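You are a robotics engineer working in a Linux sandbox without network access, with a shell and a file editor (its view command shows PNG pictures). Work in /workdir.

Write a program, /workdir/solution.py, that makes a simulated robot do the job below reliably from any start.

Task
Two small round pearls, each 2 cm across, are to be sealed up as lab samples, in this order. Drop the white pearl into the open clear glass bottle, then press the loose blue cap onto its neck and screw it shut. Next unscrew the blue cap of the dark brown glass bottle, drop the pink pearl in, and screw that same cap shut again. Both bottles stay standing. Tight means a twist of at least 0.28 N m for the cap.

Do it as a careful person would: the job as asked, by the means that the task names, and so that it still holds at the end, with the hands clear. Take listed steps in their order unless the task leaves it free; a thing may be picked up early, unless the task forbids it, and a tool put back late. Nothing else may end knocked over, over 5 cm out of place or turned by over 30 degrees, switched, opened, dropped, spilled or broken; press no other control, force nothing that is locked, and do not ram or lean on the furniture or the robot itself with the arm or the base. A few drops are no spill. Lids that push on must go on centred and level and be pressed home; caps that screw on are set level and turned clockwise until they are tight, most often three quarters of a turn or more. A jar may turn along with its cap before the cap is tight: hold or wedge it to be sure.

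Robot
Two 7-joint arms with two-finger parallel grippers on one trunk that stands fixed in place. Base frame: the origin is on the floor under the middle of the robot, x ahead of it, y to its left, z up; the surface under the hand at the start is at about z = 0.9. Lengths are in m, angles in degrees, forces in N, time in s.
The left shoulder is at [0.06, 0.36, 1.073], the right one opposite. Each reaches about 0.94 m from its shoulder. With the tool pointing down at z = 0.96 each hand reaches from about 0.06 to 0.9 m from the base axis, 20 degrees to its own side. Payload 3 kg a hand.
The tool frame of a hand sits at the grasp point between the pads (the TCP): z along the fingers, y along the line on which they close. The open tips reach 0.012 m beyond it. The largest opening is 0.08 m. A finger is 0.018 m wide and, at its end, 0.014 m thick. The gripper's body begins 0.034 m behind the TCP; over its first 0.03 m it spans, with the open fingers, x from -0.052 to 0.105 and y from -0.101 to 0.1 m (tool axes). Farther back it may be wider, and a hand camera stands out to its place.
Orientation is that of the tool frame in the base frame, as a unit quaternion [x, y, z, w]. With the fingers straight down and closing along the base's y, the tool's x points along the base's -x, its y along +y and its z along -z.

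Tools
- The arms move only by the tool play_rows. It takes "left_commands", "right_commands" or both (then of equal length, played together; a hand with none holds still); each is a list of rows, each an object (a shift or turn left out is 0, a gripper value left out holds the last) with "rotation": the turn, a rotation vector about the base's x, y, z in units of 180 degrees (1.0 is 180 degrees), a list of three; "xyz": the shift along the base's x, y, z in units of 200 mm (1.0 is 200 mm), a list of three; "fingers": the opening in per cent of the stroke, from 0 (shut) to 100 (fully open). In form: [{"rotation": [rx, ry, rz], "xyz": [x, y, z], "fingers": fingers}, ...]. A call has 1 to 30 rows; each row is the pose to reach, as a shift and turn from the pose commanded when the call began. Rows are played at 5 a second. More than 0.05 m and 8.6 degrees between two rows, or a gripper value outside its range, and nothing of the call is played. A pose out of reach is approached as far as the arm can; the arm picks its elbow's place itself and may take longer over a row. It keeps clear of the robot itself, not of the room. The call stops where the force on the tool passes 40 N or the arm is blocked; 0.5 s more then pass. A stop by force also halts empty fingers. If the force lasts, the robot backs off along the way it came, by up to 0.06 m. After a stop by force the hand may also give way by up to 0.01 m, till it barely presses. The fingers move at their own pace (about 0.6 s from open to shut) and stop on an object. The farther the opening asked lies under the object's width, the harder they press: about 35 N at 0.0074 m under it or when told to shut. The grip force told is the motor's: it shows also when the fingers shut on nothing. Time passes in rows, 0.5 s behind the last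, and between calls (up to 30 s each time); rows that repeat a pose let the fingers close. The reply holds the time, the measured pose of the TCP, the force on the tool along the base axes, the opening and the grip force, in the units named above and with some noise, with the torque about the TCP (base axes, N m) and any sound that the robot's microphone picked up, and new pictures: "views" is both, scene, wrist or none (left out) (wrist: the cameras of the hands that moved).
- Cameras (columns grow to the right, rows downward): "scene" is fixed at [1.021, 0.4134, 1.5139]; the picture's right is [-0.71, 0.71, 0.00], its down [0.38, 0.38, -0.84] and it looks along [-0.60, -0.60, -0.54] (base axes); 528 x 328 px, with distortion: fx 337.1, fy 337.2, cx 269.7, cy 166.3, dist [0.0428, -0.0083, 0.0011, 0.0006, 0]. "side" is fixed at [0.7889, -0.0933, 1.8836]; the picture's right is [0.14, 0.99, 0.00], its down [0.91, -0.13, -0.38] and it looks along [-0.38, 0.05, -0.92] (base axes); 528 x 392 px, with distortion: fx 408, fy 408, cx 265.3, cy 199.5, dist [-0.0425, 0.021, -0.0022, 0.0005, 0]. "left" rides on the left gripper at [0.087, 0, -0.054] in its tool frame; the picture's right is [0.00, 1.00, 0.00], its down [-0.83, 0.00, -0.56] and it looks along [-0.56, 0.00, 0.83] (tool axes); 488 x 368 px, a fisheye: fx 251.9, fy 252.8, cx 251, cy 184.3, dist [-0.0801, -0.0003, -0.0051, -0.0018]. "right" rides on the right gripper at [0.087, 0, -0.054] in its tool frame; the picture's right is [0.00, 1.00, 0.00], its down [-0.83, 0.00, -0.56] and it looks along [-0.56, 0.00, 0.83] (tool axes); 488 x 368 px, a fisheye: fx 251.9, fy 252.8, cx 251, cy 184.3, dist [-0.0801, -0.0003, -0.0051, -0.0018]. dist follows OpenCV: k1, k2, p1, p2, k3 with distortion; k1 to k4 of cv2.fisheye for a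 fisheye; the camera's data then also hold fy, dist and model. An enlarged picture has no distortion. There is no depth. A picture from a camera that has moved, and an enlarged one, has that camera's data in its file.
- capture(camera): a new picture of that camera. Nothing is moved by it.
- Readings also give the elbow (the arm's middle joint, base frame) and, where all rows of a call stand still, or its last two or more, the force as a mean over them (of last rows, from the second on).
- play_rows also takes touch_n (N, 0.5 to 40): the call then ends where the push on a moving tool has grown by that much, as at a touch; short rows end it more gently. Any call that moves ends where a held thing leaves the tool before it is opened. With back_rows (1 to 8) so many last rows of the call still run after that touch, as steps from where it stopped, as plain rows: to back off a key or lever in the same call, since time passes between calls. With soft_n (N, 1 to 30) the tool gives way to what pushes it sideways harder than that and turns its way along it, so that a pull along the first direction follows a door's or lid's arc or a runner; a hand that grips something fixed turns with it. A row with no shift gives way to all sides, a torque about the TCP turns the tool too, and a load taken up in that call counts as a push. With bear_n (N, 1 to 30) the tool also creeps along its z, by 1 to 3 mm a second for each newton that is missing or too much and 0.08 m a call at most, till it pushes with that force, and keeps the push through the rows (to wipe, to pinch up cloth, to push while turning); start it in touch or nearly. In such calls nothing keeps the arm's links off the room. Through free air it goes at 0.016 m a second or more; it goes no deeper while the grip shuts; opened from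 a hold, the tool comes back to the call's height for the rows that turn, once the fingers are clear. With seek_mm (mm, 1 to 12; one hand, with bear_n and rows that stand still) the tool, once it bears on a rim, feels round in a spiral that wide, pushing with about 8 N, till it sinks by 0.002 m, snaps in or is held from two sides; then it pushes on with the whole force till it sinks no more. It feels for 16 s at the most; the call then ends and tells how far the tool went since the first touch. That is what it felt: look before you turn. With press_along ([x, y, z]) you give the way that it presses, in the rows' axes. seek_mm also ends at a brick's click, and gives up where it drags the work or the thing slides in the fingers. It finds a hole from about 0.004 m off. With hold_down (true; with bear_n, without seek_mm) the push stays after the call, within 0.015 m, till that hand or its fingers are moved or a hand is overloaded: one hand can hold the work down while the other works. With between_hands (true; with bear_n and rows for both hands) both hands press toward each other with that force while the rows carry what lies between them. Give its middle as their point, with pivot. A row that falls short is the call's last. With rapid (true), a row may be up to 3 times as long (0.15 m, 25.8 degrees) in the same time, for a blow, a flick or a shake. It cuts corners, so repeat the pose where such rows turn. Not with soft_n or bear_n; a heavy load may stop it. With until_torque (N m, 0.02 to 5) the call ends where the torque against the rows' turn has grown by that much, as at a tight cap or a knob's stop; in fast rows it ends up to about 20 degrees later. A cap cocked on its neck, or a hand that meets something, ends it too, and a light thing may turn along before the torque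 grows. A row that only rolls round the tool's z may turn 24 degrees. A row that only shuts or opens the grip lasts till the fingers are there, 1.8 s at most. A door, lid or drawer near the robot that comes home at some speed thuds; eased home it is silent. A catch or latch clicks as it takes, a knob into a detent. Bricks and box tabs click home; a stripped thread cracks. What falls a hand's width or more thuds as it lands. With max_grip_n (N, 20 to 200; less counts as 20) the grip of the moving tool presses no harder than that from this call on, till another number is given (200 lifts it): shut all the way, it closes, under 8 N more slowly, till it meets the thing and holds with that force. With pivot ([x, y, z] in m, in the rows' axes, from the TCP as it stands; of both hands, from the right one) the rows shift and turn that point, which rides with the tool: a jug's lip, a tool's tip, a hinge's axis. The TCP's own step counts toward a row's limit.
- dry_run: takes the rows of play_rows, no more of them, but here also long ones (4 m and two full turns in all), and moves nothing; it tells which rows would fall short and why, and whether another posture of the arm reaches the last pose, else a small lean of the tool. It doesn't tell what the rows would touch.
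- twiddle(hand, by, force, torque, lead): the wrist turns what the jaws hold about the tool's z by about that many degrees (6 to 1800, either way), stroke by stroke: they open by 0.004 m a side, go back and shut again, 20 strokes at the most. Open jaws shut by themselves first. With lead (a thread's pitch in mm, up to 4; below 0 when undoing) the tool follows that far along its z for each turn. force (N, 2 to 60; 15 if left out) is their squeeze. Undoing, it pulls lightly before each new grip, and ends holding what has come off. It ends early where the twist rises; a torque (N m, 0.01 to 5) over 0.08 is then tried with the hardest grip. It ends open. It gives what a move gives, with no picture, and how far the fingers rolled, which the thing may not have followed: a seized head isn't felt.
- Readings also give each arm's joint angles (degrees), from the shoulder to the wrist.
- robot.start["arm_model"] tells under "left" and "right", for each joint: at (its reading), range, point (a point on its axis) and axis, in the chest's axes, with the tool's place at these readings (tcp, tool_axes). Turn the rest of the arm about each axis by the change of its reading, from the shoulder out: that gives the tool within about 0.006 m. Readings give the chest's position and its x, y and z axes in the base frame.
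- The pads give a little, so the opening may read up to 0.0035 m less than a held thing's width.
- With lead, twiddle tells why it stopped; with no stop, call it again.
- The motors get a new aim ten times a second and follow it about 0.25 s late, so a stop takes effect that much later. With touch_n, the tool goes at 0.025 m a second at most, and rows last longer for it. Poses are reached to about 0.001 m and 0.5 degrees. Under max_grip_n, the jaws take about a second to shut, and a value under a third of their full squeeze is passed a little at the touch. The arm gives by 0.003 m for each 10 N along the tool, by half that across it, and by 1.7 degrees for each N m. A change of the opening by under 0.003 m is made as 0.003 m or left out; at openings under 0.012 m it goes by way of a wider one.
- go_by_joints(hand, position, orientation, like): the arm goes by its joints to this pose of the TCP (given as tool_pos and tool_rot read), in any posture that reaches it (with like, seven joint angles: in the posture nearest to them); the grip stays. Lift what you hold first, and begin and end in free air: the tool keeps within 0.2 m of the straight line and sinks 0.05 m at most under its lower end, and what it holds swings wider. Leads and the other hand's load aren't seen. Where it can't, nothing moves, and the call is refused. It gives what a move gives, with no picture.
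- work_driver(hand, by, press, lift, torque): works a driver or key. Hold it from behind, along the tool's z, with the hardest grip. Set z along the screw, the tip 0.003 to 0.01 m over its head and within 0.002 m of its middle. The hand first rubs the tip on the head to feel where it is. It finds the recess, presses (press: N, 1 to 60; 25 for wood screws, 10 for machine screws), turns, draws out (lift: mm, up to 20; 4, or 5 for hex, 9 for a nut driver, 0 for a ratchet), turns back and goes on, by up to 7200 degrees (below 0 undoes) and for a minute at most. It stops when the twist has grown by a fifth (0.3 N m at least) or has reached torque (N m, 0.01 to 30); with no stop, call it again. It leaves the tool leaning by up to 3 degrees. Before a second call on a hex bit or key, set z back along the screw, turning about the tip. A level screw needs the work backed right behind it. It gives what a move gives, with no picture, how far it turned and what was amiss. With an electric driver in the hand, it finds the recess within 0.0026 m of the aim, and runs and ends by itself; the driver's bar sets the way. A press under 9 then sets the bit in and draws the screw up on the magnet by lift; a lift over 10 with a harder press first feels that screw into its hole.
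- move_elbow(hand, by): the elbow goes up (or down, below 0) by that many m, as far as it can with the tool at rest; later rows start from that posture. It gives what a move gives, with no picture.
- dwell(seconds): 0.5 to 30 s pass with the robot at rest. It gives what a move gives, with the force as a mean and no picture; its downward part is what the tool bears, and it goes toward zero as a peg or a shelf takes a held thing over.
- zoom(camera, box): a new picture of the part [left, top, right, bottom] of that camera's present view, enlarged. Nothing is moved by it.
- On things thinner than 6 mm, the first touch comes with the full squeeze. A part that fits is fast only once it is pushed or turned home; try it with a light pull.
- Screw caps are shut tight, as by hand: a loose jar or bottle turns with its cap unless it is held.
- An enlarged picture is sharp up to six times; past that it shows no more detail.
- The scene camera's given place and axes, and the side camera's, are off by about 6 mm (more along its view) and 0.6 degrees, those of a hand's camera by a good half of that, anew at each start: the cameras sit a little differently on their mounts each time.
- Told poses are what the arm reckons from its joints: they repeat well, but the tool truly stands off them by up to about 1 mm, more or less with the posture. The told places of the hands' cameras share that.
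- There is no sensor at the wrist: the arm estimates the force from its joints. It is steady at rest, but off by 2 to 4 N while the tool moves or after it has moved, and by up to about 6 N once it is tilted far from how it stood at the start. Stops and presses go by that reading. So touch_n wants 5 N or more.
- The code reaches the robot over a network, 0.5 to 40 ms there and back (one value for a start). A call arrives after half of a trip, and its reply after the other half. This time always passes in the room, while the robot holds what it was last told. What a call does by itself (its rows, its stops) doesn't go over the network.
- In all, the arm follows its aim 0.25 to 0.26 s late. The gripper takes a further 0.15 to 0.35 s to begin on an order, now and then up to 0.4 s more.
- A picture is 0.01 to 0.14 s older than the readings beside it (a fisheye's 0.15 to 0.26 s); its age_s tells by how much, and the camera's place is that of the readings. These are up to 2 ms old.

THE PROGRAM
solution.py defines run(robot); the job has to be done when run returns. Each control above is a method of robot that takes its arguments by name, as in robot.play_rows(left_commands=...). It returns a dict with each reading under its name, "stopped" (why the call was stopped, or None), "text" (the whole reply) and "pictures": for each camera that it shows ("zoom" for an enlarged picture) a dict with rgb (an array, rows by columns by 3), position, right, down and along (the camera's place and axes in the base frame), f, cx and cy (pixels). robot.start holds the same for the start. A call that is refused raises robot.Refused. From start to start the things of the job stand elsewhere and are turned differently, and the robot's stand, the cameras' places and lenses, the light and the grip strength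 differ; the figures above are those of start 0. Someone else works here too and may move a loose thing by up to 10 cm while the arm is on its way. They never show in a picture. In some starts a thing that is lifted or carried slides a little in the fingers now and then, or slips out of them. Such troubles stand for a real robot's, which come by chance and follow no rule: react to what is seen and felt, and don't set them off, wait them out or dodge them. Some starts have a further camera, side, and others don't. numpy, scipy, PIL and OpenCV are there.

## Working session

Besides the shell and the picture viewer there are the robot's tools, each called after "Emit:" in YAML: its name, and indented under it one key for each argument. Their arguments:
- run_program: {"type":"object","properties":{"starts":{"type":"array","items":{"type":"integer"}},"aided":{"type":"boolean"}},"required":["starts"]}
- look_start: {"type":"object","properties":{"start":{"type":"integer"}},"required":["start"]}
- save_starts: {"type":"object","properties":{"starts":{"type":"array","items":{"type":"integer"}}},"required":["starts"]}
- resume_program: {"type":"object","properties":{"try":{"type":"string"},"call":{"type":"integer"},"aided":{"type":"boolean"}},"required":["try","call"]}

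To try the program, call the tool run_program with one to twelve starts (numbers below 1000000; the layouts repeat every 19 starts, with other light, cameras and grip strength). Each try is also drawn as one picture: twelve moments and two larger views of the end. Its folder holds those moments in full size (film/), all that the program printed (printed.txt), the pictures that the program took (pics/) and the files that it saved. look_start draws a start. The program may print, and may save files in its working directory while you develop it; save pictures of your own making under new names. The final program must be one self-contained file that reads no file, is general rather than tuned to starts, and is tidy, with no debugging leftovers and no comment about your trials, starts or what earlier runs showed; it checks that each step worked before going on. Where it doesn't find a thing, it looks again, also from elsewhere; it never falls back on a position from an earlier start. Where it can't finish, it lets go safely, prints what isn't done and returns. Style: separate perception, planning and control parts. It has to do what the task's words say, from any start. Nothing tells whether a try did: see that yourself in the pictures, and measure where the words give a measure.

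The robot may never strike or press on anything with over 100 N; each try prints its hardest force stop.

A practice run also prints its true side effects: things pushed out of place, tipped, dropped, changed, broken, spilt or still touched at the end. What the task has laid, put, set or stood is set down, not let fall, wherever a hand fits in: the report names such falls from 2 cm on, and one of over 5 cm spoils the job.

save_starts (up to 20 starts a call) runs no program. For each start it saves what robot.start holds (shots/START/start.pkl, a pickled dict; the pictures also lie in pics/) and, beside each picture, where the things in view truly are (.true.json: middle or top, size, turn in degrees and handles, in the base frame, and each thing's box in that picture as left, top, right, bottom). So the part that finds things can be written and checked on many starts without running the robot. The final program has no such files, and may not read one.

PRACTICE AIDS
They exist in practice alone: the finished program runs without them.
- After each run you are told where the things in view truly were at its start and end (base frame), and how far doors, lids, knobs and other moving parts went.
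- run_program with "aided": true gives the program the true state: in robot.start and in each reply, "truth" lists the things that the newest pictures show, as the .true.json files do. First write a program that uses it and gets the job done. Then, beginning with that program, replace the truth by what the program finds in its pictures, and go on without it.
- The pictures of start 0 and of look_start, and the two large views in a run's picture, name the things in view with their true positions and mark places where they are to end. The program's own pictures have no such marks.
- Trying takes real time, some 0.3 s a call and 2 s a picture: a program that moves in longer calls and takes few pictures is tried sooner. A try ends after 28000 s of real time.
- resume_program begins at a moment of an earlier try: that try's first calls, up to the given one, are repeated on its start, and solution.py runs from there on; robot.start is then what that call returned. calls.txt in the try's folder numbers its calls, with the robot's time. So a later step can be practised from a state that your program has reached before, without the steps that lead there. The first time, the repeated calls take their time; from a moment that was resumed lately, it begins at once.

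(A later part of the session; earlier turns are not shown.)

```bash
cd /workdir; grep -v "^\[[0-9]* [0-9]*s\] \(pl\|go\) " runs/014_start3/log.txt | head -90 | cut -c1-200
```

```text
[0 0s] >> survey
[6 4s] see mouth exp [ 0.568 -0.326] range 0.37 [ 0.5692 -0.326 ] dz -22.4 true [0.569, -0.324, 0.968] tilt 0 ERR [ 0.2 -2. ]
[8 5s] see capped exp [0.628 0.352] range 0.48 [0.6306 0.3552] dz -3.8 true [0.625, 0.354, 1.029] tilt 0 ERR [5.6 1.2]
[10 6s] see cap exp [ 0.714 -0.222] range 0.69 [ 0.7157 -0.2173] dz -7.4 true [0.71, -0.22, 0.913] tilt 0 ERR [5.7 2.7]
[12 7s] see white exp [ 0.608 -0.116] range 0.60 [ 0.611  -0.1128] dz 33.1 true [0.605, -0.115, 0.906] tilt 0 ERR [6.  2.2]
[14 8s] see pink exp [0.654 0.248] range 0.56 [0.6576 0.252 ] dz 41.6 true [0.651, 0.25, 0.906] tilt 0 ERR [6.6 2. ]
[16 13s] >> calibrate left
[16 13s] >> approach left brown bottle
[19 16s] see capped exp [0.6306 0.3552] range 0.18 [0.6294 0.3552] dz -2.4 true [0.625, 0.354, 1.029] tilt 0 ERR [4.4 1.2]
[22 19s] see capped exp [0.6294 0.3552] range 0.17 [0.6292 0.3552] dz -2.4 true [0.625, 0.354, 1.029] tilt 0 ERR [4.2 1.2]
[22 19s] << approach cost 0.9
[25 23s] see capped exp [0.6292 0.3552] range 0.17 [0.6266 0.3496] dz -2.6 true [0.625, 0.354, 1.029] tilt 0 ERR [ 1.6 -4.4]
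[28 25s] see capped exp [0.6292 0.3552] range 0.13 [0.6265 0.3498] dz -2.3 true [0.625, 0.354, 1.029] tilt 0 ERR [ 1.5 -4.2]
[31 31s] see capped exp [0.6292 0.3552] range 0.13 [0.624  0.3575] dz -2.0 true [0.625, 0.354, 1.029] tilt 0 ERR [-1.   3.5]
[34 33s] see capped exp [0.6292 0.3552] range 0.17 [0.6237 0.3579] dz -2.5 true [0.625, 0.354, 1.029] tilt 0 ERR [-1.3  3.9]
[36 37s] << calibrate [-1.1 -3.6 -4.6] [0.08 0.11 0.06]
[36 37s] >> calibrate right
[36 37s] >> approach right clear bottle
[39 40s] see mouth exp [ 0.5692 -0.326 ] range 0.18 [ 0.5689 -0.3242] dz -10.0 true [0.569, -0.324, 0.968] tilt 0 ERR [-0.1 -0.2]
[42 43s] see mouth exp [ 0.5689 -0.3242] range 0.17 [ 0.5689 -0.3241] dz -9.4 true [0.569, -0.324, 0.968] tilt 0 ERR [-0.1 -0.1]
[42 43s] << approach cost 0.6
[45 47s] see mouth exp [ 0.5689 -0.3241] range 0.17 [ 0.5694 -0.3234] dz -9.2 true [0.569, -0.324, 0.968] tilt 0 ERR [0.4 0.6]
[48 49s] see mouth exp [ 0.5689 -0.3241] range 0.13 NONE true [0.609, -0.37, 0.968] tilt 0 
[51 55s] see mouth exp [ 0.5689 -0.3241] range 0.13 NONE true [0.609, -0.37, 0.968] tilt 0 
[54 57s] see mouth exp [ 0.5689 -0.3241] range 0.17 NONE true [0.609, -0.37, 0.968] tilt 0 
[56 60s] PRINT Trying to find the things and check the hand cameras: the right camera's views of the clear bottle disagree.
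[56 60s] >> let_go
[56 60s] >> survey
[62 64s] see mouth exp [ 0.608 -0.372] range 0.40 [ 0.6088 -0.3716] dz -23.0 true [0.609, -0.37, 0.968] tilt 0 ERR [-0.2 -1.6]
[64 65s] see capped exp [0.628 0.352] range 0.43 [0.6264 0.3533] dz -1.7 true [0.625, 0.354, 1.029] tilt 0 ERR [ 1.4 -0.7]
[66 66s] see cap exp [ 0.712 -0.224] range 0.59 [ 0.7098 -0.2238] dz -6.4 true [0.625, 0.354, 1.029] tilt 0 ERR [  84.8 -577.8]
[68 68s] see white exp [ 0.606 -0.12 ] range 0.59 [ 0.6053 -0.119 ] dz 43.9 true [0.605, -0.115, 0.906] tilt 0 ERR [ 0.3 -4. ]
[70 69s] see pink exp [0.652 0.246] range 0.56 [0.6535 0.2492] dz 40.9 true [0.651, 0.25, 0.906] tilt 0 ERR [ 2.5 -0.8]
[70 69s] >> survey
[76 72s] see mouth exp [ 0.608 -0.372] range 0.40 [ 0.6088 -0.3716] dz -22.9 true [0.609, -0.37, 0.968] tilt 0 ERR [-0.2 -1.6]
[78 74s] see capped exp [0.628 0.352] range 0.43 [0.6264 0.3533] dz -1.7 true [0.625, 0.354, 1.029] tilt 0 ERR [ 1.4 -0.7]
[80 75s] see cap exp [ 0.712 -0.224] range 0.59 [ 0.7099 -0.2238] dz -6.4 true [0.625, 0.354, 1.029] tilt 0 ERR [  84.9 -577.8]
[82 76s] see white exp [ 0.606 -0.12 ] range 0.59 [ 0.6052 -0.119 ] dz 44.1 true [0.605, -0.115, 0.906] tilt 0 ERR [ 0.2 -4. ]
[84 77s] see pink exp [0.652 0.246] range 0.56 [0.6535 0.2491] dz 42.2 true [0.651, 0.25, 0.906] tilt 0 ERR [ 2.5 -0.9]
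[84 77s] >> calibrate right
[84 77s] >> approach right clear bottle
[88 82s] see mouth exp [ 0.6088 -0.3716] range 0.18 [ 0.6087 -0.3699] dz -9.6 true [0.609, -0.37, 0.968] tilt 0 ERR [-0.3  0.1]
[91 84s] see mouth exp [ 0.6087 -0.3699] range 0.17 [ 0.6084 -0.3697] dz -9.1 true [0.609, -0.37, 0.968] tilt 0 ERR [-0.6  0.3]
[91 84s] << approach cost 1.8
[94 88s] see mouth exp [ 0.6084 -0.3697] range 0.17 [ 0.6089 -0.369 ] dz -8.8 true [0.609, -0.37, 0.968] tilt 0 ERR [-0.1  1. ]
[97 90s] see mouth exp [ 0.6084 -0.3697] range 0.13 [ 0.6093 -0.3692] dz -5.7 true [0.609, -0.37, 0.968] tilt 0 ERR [0.3 0.8]
[100 96s] see mouth exp [ 0.6084 -0.3697] range 0.13 [ 0.6087 -0.3701] dz -5.8 true [0.609, -0.37, 0.968] tilt 0 ERR [-0.3 -0.1]
[103 98s] see mouth exp [ 0.6084 -0.3697] range 0.17 [ 0.6092 -0.3701] dz -9.0 true [0.609, -0.37, 0.968] tilt 0 ERR [ 0.2 -0.1]
[105 102s] << calibrate [-0.7 -2.3 -6.4] [ 0.89 -0.25 -0.18]
[105 102s] >> survey
[111 105s] see mouth exp [ 0.612 -0.372] range 0.41 [ 0.6136 -0.3702] dz -14.7 true [0.609, -0.37, 0.968] tilt 0 ERR [ 4.6 -0.2]
[113 106s] see capped exp [0.632 0.336] range 0.43 [0.6266 0.3535] dz -1.0 true [0.625, 0.354, 1.029] tilt 0 ERR [ 1.6 -0.5]
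[115 108s] see cap exp [ 0.714 -0.222] range 0.60 [ 0.7191 -0.2182] dz 4.2 true [0.625, 0.354, 1.029] tilt 0 ERR [  94.1 -572.2]
[117 109s] see white exp [ 0.608 -0.116] range 0.59 [ 0.6114 -0.1121] dz 52.3 true [0.605, -0.115, 0.906] tilt 0 ERR [6.4 2.9]
[119 110s] see pink exp [0.654 0.25 ] range 0.56 [0.6534 0.249 ] dz 39.6 true [0.651, 0.25, 0.906] tilt 0 ERR [ 2.4 -1. ]
[119 110s] >> let_go
[119 110s] >> drop white pearl clear bottle
[119 110s] >> pick right white pearl
[119 110s] >> approach right white pearl
[123 116s] see white exp [ 0.6114 -0.1121] range 0.28 NONE true [0.605, -0.115, 0.906] tilt 0 
[123 116s] >> survey
[129 119s] see mouth exp [0.554 0.366] range 0.38 NONE true [0.625, 0.354, 0.968] tilt 0 
[131 120s] see mouth exp [ 0.918 -0.174] range 0.41 NONE true [0.609, -0.37, 0.968] tilt 0 
[133 122s] see mouth exp [ 0.764 -0.352] range 0.33 NONE true [0.609, -0.37, 0.968] tilt 0 
[135 123s] see capped exp [ 0.632 -0.072] range 0.63 NONE true [0.71, -0.22, 0.913] tilt 0 
[137 124s] see capped exp [ 0.634 -0.196] range 0.18 NONE true [0.71, -0.22, 0.913] tilt 0 
[139 125s] see capped exp [ 0.738 -0.19 ] range 0.77 NONE true [0.71, -0.22, 0.913] tilt 0 
[141 126s] see capped exp [0.626 0.352] range 0.43 [0.6264 0.3534] dz -1.7 true [0.625, 0.354, 1.029] tilt 0 ERR [ 1.4 -0.6]
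[143 127s] see cap exp [ 0.714 -0.226] range 0.32 [ 0.7131 -0.2233] dz 3.9 true [0.71, -0.22, 0.913] tilt 0 ERR [ 3.1 -3.3]
[145 128s] see white exp [ 0.606 -0.118] range 0.28 [ 0.6057 -0.1153] dz 30.9 true [0.605, -0.115, 0.906] tilt 0 ERR [ 0.7 -0.3]
[147 130s] see pink exp [0.654 0.254] range 0.56 [0.6536 0.2493] dz 38.2 true [0.651, 0.25, 0.906] tilt 0 ERR [ 2.6 -0.7]
[150 133s] see white exp [ 0.6057 -0.1153] range 0.28 [ 0.6056 -0.1152] dz 30.6 true [0.605, -0.115, 0.906] tilt 0 ERR [ 0.6 -0.2]
[153 136s] see white exp [ 0.6056 -0.1152] range 0.16 [ 0.6052 -0.1152] dz 17.3 true [0.605, -0.115, 0.906] tilt 0 ERR [ 0.2 -0.2]
[153 136s] << approach cost 2.4
[157 144s] >> approach right clear bottle
[160 147s] see mouth exp [ 0.6136 -0.3702] range 0.17 [ 0.6082 -0.3697] dz -2.9 true [0.609, -0.37, 0.968] tilt 0 ERR [-0.8  0.3]
[161 148s] << approach cost 0.4
[168 157s] >> survey
[174 160s] see mouth exp [ 0.612 -0.37 ] range 0.41 [ 0.6137 -0.3701] dz -15.0 true [0.609, -0.37, 0.968] tilt 0 ERR [ 4.7 -0.1]
[176 162s] see capped exp [0.634 0.34 ] range 0.43 [0.6264 0.3533] dz -1.6 true [0.625, 0.354, 1.029] tilt 0 ERR [ 1.4 -0.7]
[178 163s] see cap exp [ 0.714 -0.222] range 0.60 [ 0.7192 -0.2182] dz 4.0 true [0.625, 0.354, 1.029] tilt 0 ERR [  94.2 -572.2]
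[180 164s] see white exp [0.726 0.246] range 0.60 NONE true [0.651, 0.25, 0.906] tilt 0 
[182 165s] see white exp [ 0.61  -0.374] range 0.52 NONE true [0.608, -0.37, 0.911] tilt 0 
[184 166s] see white exp [ 0.61  -0.374] range 0.93 [ 0.6102 -0.38  ] dz -18.2 true [0.608, -0.37, 0.911] tilt 0 ERR [  2.2 -10. ]
[186 167s] see pink exp [0.654 0.25 ] range 0.56 [0.6533 0.249 ] dz 42.0 true [0.651, 0.25, 0.906] tilt 0 ERR [ 2.3 -1. ]
[186 167s] >> let_go
[186 167s] >> close clear bottle loose cap
[186 167s] >> hold clear bottle loose cap
[186 167s] >> approach left clear bottle
[190 177s] see mouth exp [ 0.6137 -0.3701] range 0.22 [ 0.6085 -0.3699] dz -12.7 true [0.609, -0.37, 0.968] tilt 0 ERR [-0.5  0.1]
```

View /workdir/runs/014_start3/film.png

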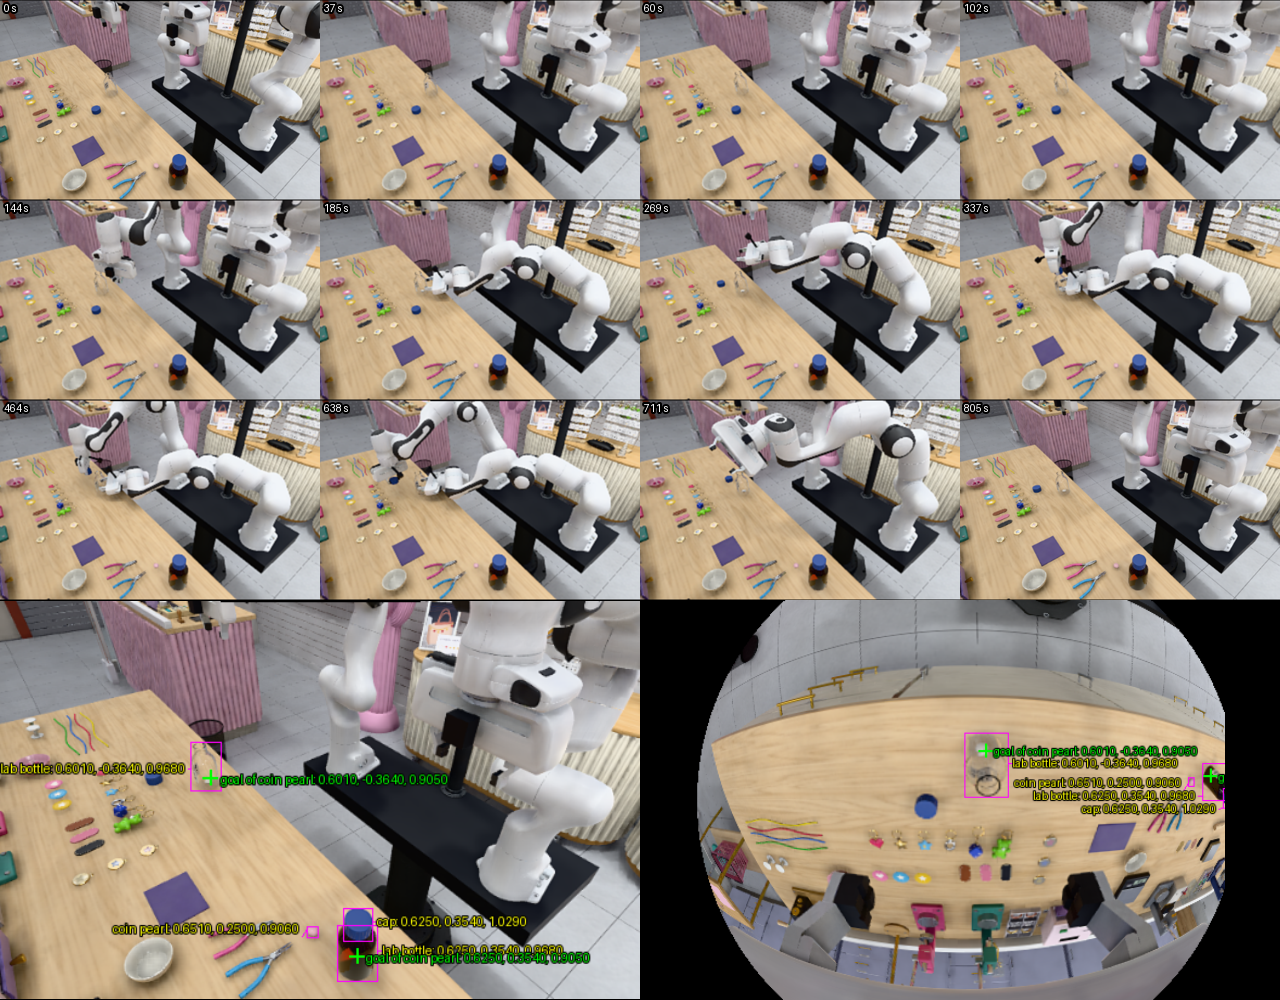

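```bash
cd /workdir && cat src/a_head.py src/b_perception.py
```

```text
"""Seal a white and a pink pearl in two screw-cap bottles, with a two-armed robot.

Perception  finds the things in the hand cameras' pictures and maps the free part of the table.
Planning    picks hand poses and arm postures that keep clear of everything on the table.
Control     moves a hand, grips, presses, turns and takes pictures.
The job     puts these together, checks each step and tries again after a mishap.

Lengths are in m, angles in degrees, forces in N and torques in N m, all in the base frame.
"""
from dataclasses import dataclass, replace
from functools import lru_cache
from itertools import product

import cv2
import numpy as np
from scipy.optimize import least_squares
from scipy.spatial.distance import cdist
from scipy.spatial.transform import Rotation

TABLE = 0.9
BOTTLE_RADIUS = 0.035
BOTTLE_SHOULDER = TABLE + 0.1
BOTTLE_TOP = TABLE + 0.136
MOUTH_RADII = (0.0165, 0.0197)
CAP_RADIUS = 0.0235
CAP_HEIGHT = 0.026
CAP_SHUT = TABLE + 0.129  # height of the middle of a cap that is screwed home
THREAD_PITCH = 0.0035
PEARL_RADIUS = 0.0102
PEARL_HEIGHT = 0.012

SIDES = ("left", "right")
UP = np.array([0.0, 0.0, 1.0])


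class Mishap(Exception):
    """A step did not go as it should; the job may look again and retry it."""


def unit(v):
    v = np.asarray(v, float)
    return v / np.linalg.norm(v, axis=-1, keepdims=True)


def turn(axis, degrees):
    """Rotation matrix about a unit axis; a stack of them for an array of angles."""
    x, y, z = axis
    k = np.array([[0, -z, y], [z, 0, -x], [-y, x, 0]])
    a = np.radians(degrees)[..., None, None]
    return np.eye(3) + np.sin(a) * k + (1 - np.cos(a)) * (k @ k)


def apply(rot, v):
    return np.einsum("...ij,...j->...i", rot, v)


def at_height(xy, z):
    return np.array([xy[0], xy[1], z], float)


def apart(a, b):
    """Level distance between two places."""
    return float(np.hypot(a[0] - b[0], a[1] - b[1]))


def circle(radius, z=0.0, count=120):
    a = np.linspace(0, 2 * np.pi, count, endpoint=False)
    return np.c_[radius * np.cos(a), radius * np.sin(a), np.full(count, z)]


# ---------------------------------------------------------------------------------------------- perception

class Grid:
    """Square cells on a level plane; rows run along x and columns along y."""

    def __init__(self, low, high, step):
        self.low, self.step = np.array(low, float), step
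        self.xy = np.stack(np.meshgrid(*(np.arange(a, b, step) for a, b in zip(low, high)), indexing="ij"), -1)

    def points(self, z):
        return np.dstack([self.xy, np.full(self.xy.shape[:2], z)])

    def near(self, place, radius):
        return np.linalg.norm(self.xy - place[:2], axis=-1) < radius

    def read(self, values, points):
        """The values of the cells that these points lie over."""
        index = np.rint((points[..., :2] - self.low) / self.step).astype(int)
        index = np.clip(index, 0, np.array(values.shape) - 1)
        return values[index[..., 0], index[..., 1]]


WORK_AREA = Grid((0.3, -0.8), (1.1, 0.8), 0.002)


class View:
    """A hand camera's picture (fisheye or enlarged), placed with the correction for that camera's mount."""

    def __init__(self, picture, mount):
        self.picture = picture
        self.rgb = np.asarray(picture["rgb"], np.float32)
        told = np.array([picture[axis] for axis in ("right", "down", "along")], float)
        self.origin = np.asarray(picture["position"], float) + mount[:3] @ told
        self.axes = Rotation.from_rotvec(mount[3:]).as_matrix() @ told

    def project(self, points):
        x, y, z = np.moveaxis((points - self.origin) @ self.axes.T, -1, 0)
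        p = self.picture
        if p.get("model") == "fisheye":
            radius = np.hypot(x, y) + 1e-9
            angle = np.minimum(np.arctan2(radius, z), np.pi / 2)
            scale = angle * (1 + sum(k * angle ** (2 * i + 2) for i, k in enumerate(p["dist"]))) / radius
        else:
            scale = 1 / np.maximum(z, 1e-6)
        return np.stack([p["cx"] + p["f"] * scale * x, p["cy"] + p.get("fy", p["f"]) * scale * y], -1)

    def shows(self, points):
        uv = self.project(points)
        ahead = unit(points - self.origin) @ self.axes[2] > np.cos(np.radians(65))
        return ahead & ((uv > 0) & (uv < np.array(self.rgb.shape[1::-1]) - 1)).all(-1)

    def colours(self, points):
        """The colours seen at an array (rows by columns) of points."""
        return sample(self.rgb, self.project(points))

    def on_level(self, point, z):
        """Where the line of sight through a point meets a height."""
        return self.origin + (point - self.origin) * (z - self.origin[2]) / (point[2] - self.origin[2])

    def pixel_size(self, point):
        return np.linalg.norm(point - self.origin) / self.picture["f"]


def sample(image, uv):
    return cv2.remap(image, uv.astype(np.float32), None, cv2.INTER_LINEAR, borderMode=cv2.BORDER_REPLICATE)


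def blur(image, sigma):
    return cv2.GaussianBlur(image.astype(np.float32), (0, 0), sigma)


def tone(rgb):
    return np.log(np.asarray(rgb, np.float32) + 8)


def hue(tones):
    """Blue over green and red over green; shade changes neither."""
    return tones[..., [2, 0]] - tones[..., [1]]


def is_wood(rgb):
    blue, red = np.moveaxis(hue(tone(rgb)), -1, 0)
    return (blue < -0.12) & (blue > -0.5) & (red > 0.03) & (red < 0.3) & (rgb[..., 1] > 80)


def is_blue(rgb):
    blue, red = np.moveaxis(hue(tone(rgb)), -1, 0)
    return (blue > 0.28) & (red < -0.05) & (rgb[..., 2] - rgb[..., 0] > 30)


class Look:
    """How a round thing shows in pictures.

    height     of its middle
    size       radius of a ball that holds it
    outlines   convex point sets about its middle, each with the sign of `contrast` inside its outline
    likeness   rates each cell of a top-down picture, drawn at `height`, as the thing's middle
    contrast   a grey picture with an edge along the outlines
    confirms   checks a place where the outlines fit
    """

    def confirms(self, view, centre):
        return True


class CapLook(Look):
    """A blue cylinder."""
    size = 0.027
    outlines = [(np.vstack([circle(CAP_RADIUS, z) for z in (-CAP_HEIGHT / 2, CAP_HEIGHT / 2)]), 1)]
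    least_likeness, least_edge, least_share = 0.2, 12, 0.6

    def __init__(self, height):
        self.height = height

    def likeness(self, flat, step):
        blue = is_blue(flat)
        return blur(blue, 0.014 / step) - blur(blue, 0.035 / step)

    def contrast(self, rgb):
        return rgb[..., 2] - rgb[..., :2].mean(-1)

    def confirms(self, view, centre):
        return is_blue(view.colours(centre + circle(0.6 * CAP_RADIUS)[None])).mean() > 0.7


class MouthLook(Look):
    """The rim of an open glass bottle: a dark ring."""
    height, size = BOTTLE_TOP, 0.022
    outlines = [(circle(MOUTH_RADII[0]), 1), (circle(MOUTH_RADII[1]), -1)]
    least_likeness, least_edge, least_share = 0.4, 0.1, 0.6

    def likeness(self, flat, step):
        light = self.contrast(flat)
        radius, margin = np.mean(MOUTH_RADII), 0.005

        def shifted(offset):
            shift = np.float32([[1, 0, -offset[1] / step], [0, 1, -offset[0] / step]])
            return cv2.warpAffine(light, shift, light.shape[::-1], borderMode=cv2.BORDER_REPLICATE)

        dips = [np.minimum(shifted(way * (radius - margin)), shifted(way * (radius + margin))) - shifted(way * radius)
                for way in circle(1, count=24)]
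        return np.clip(np.array(dips) / 0.12, -0.4, 1).mean(0)

    def contrast(self, rgb):
        return tone(rgb[..., 1])


class PearlLook(Look):
    """A small, flat, rounded thing of one pale tint, with bare wood round it."""
    height, size = TABLE + PEARL_HEIGHT / 2, 0.012
    outlines = [(np.vstack([circle(PEARL_RADIUS * np.cos(a), PEARL_HEIGHT / 2 * np.sin(a), 48)
                            for a in np.linspace(-1.2, 1.2, 13)]), 1)]
    least_likeness, least_edge, least_share = 0.15, 0.04, 0.7

    def __init__(self, tint):
        self.tint = np.array(tint)  # its hue less that of the wood

    def likeness(self, flat, step):
        wood = cv2.medianBlur(flat.astype(np.uint8), 2 * int(0.03 / step) + 1)
        change = tone(blur(flat, 0.001 / step)) - tone(wood)
        match = np.exp(-((hue(change) - self.tint) ** 2).sum(-1) / 0.1 ** 2) * (change[..., 1] > -0.2)
        other = np.linalg.norm(hue(change), axis=-1) > 0.1
        return blur(match, 0.004 / step) - 2 * np.maximum(blur(other, 0.016 / step) - 0.2, 0)

    def contrast(self, rgb):
        return tone(rgb) @ np.float32([-0.5, -0.5, 1])

    def confirms(self, view, centre):
        inside = view.colours(centre + np.array([circle(r * PEARL_RADIUS) for r in (0.2, 0.4, 0.6)])).reshape(-1, 3)
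        around = view.colours(centre + np.array([circle(r * PEARL_RADIUS) for r in (1.4, 1.8)])).reshape(-1, 3)
        bare = is_wood(around)
        if bare.mean() < 0.6:
            return False
        change = np.median(tone(inside), 0) - np.median(tone(around[bare]), 0)
        return np.linalg.norm(hue(change) - self.tint) < 0.09 and change[1] > -0.15


WHITE_PEARL = PearlLook((0.2, -0.13))
PINK_PEARL = PearlLook((0.27, 0.05))
LOOSE_CAP = CapLook(TABLE + CAP_HEIGHT / 2)
CAPPED_BOTTLE = CapLook(CAP_SHUT)
OPEN_BOTTLE = MouthLook()


def likely_places(views, look, grid=WORK_AREA, count=5):
    """The places most like the thing, best first; each with the views that show it there, the clearest first."""
    points = grid.points(look.height)
    maps = np.array([np.maximum(look.likeness(view.colours(points), grid.step), 0) * view.shows(points)
                     for view in views])
    total = maps.sum(0) * (maps.max(0) > look.least_likeness)
    found = []
    while len(found) < count and total.any():
        i, j = np.unravel_index(total.argmax(), total.shape)
        clearest = [views[k] for k in np.argsort(-maps[:, i, j]) if maps[k, i, j] > look.least_likeness]
        found.append((points[i, j], clearest))
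        total[grid.near(points[i, j], 1.5 * look.size)] = 0
    return found


def edge_points(view, look, grey, centre, rot, reach):
    """Follow the expected outlines and find the strongest edge within `reach` pixels across each piece of them.

    Gives the model points, the outward normals in the picture, and the edges' offsets along these normals.
    """
    normals = circle(1, count=72)[:, :2]
    offsets = np.arange(-reach - 1, reach + 2)
    pieces = []
    for shape, sign in look.outlines:
        model = shape[(view.project(centre + shape @ rot.T) @ normals.T).argmax(0)]
        uv = view.project(centre + model @ rot.T)
        profile = sign * sample(grey, uv[:, None] + offsets[:, None] * normals[:, None])
        drop = np.maximum(profile[:, :-2] - profile[:, 2:], 0)
        top = drop.argmax(1)[:, None]
        weight = drop ** 4 * (np.abs(np.arange(drop.shape[1]) - top) <= 2) + 1e-12
        edge = (uv * normals).sum(1) + weight @ offsets[1:-1] / weight.sum(1)
        clear = (drop.max(1) > look.least_edge) & view.shows(centre + model @ rot.T)
        pieces.append((model[clear], normals[clear], edge[clear]))
    return [np.concatenate(part) for part in zip(*pieces)]


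def fit_outline(view, look, centre, rot=np.eye(3), hinge=None):
    """Fit a thing's middle, and its lean about `hinge` if one is given. None if too little of the outline matches."""
    grey = blur(look.contrast(view.rgb), 1.0)
    pixel = view.pixel_size(centre)
    whole = 72 * len(look.outlines)

    def pose(p):
        return centre + p[:3] / 1000, rot if hinge is None else turn(hinge, p[3]) @ rot

    def misfit(p):
        middle, axes = pose(p)
        return np.r_[(view.project(middle + model @ axes.T) * normals).sum(1) - edges, 0.01 * p]

    p = np.zeros(4)
    for share in (0.3, 0.15, 0.06, 0.03):
        reach = max(3, int(share * look.size / pixel))
        model, normals, edges = edge_points(view, look, grey, *pose(p), reach)
        if len(edges) < whole * look.least_share:
            return None
        p = least_squares(misfit, p, loss="cauchy", f_scale=reach / 4).x
    matched = np.abs(misfit(p)[:len(edges)]) < max(1.2, 0.0005 / pixel)
    return pose(p) if matched.sum() >= whole * look.least_share else None


def measure(view, look, expected, within):
    """A thing's middle in an enlarged view, by its direction and apparent size. None if it isn't near `expected`."""
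    span = within + 0.04
    grid = Grid(expected[:2] - span, expected[:2] + span, 0.001)
    for place, _ in likely_places([view], look, grid, count=3):
        fit = fit_outline(view, look, place) if apart(place, expected) < within else None
        if fit is None:
            continue
        centre = fit[0]
        size_fits = abs(centre[2] - look.height) < 0.008 + 0.1 * (view.origin[2] - look.height)
        if size_fits and look.confirms(view, centre):
            return centre
    return None


def is_dark_glass(view, place):
    """Whether the wall of the bottle at this place is dark where it faces the camera."""
    wall = np.array([circle(0.9 * BOTTLE_RADIUS, z) for z in np.linspace(TABLE + 0.03, BOTTLE_SHOULDER, 6)])
    facing = wall[0, :, :2] @ (view.origin - place)[:2] > 0
    colours = view.colours(at_height(place, 0) + wall[:, facing])
    return np.mean(colours[..., 1] < 70) > 0.35


def calibrate(sightings, height):
    """The shift and turn of a hand camera's mount, from one thing of known height measured from several poses.

    A sighting is (view, the middle measured in it). None if the sightings don't agree.
    """
    seen = [view.axes @ (centre - view.origin) for view, centre in sightings]

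    def misfit(p):
        errors = []
        for (view, _), ray in zip(sightings, seen):
            camera = View(view.picture, p[:6])
            error = camera.axes @ (at_height(p[6:], height) - camera.origin) - ray
            along = unit(ray) * (error @ unit(ray))
            errors.append((error - along) / 0.0003 + along / 0.002)
        return np.r_[np.ravel(errors), p[:3] / 0.004, p[3:6] / np.radians(0.4)]

    fit = least_squares(misfit, np.r_[np.zeros(6), sightings[0][1][:2]], x_scale=0.001)
    return fit.x[:6] if np.abs(fit.fun).max() < 5 else None


def map_table(views):
    """Masks over the work area: the bare table top, and the table top with all that lies on it."""
    points = WORK_AREA.points(TABLE)
    bare = np.zeros(points.shape[:2], bool)
    for view in views:
        flat = blur(view.colours(points), 1.0)
        wooden = view.shows(points) & is_wood(flat)
        if wooden.any():
            change = tone(flat) - np.median(tone(flat[wooden]), 0)
            spotty = np.abs(tone(flat) - tone(cv2.medianBlur(flat.astype(np.uint8), 21))).max(-1) > 0.09
            bare |= wooden & ~spotty & (np.linalg.norm(hue(change), axis=-1) < 0.12) & (change[..., 1] > -0.45)
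    bare = cv2.morphologyEx(bare.astype(np.uint8), cv2.MORPH_OPEN, np.ones((7, 7), np.uint8))
    top = np.zeros_like(bare)
    regions = cv2.findContours(bare, cv2.RETR_EXTERNAL, cv2.CHAIN_APPROX_SIMPLE)[0]
    if regions:
        cv2.fillConvexPoly(top, cv2.convexHull(max(regions, key=cv2.contourArea)), 1)
    return bare > 0, cv2.erode(top, np.ones((13, 13), np.uint8)) > 0
```

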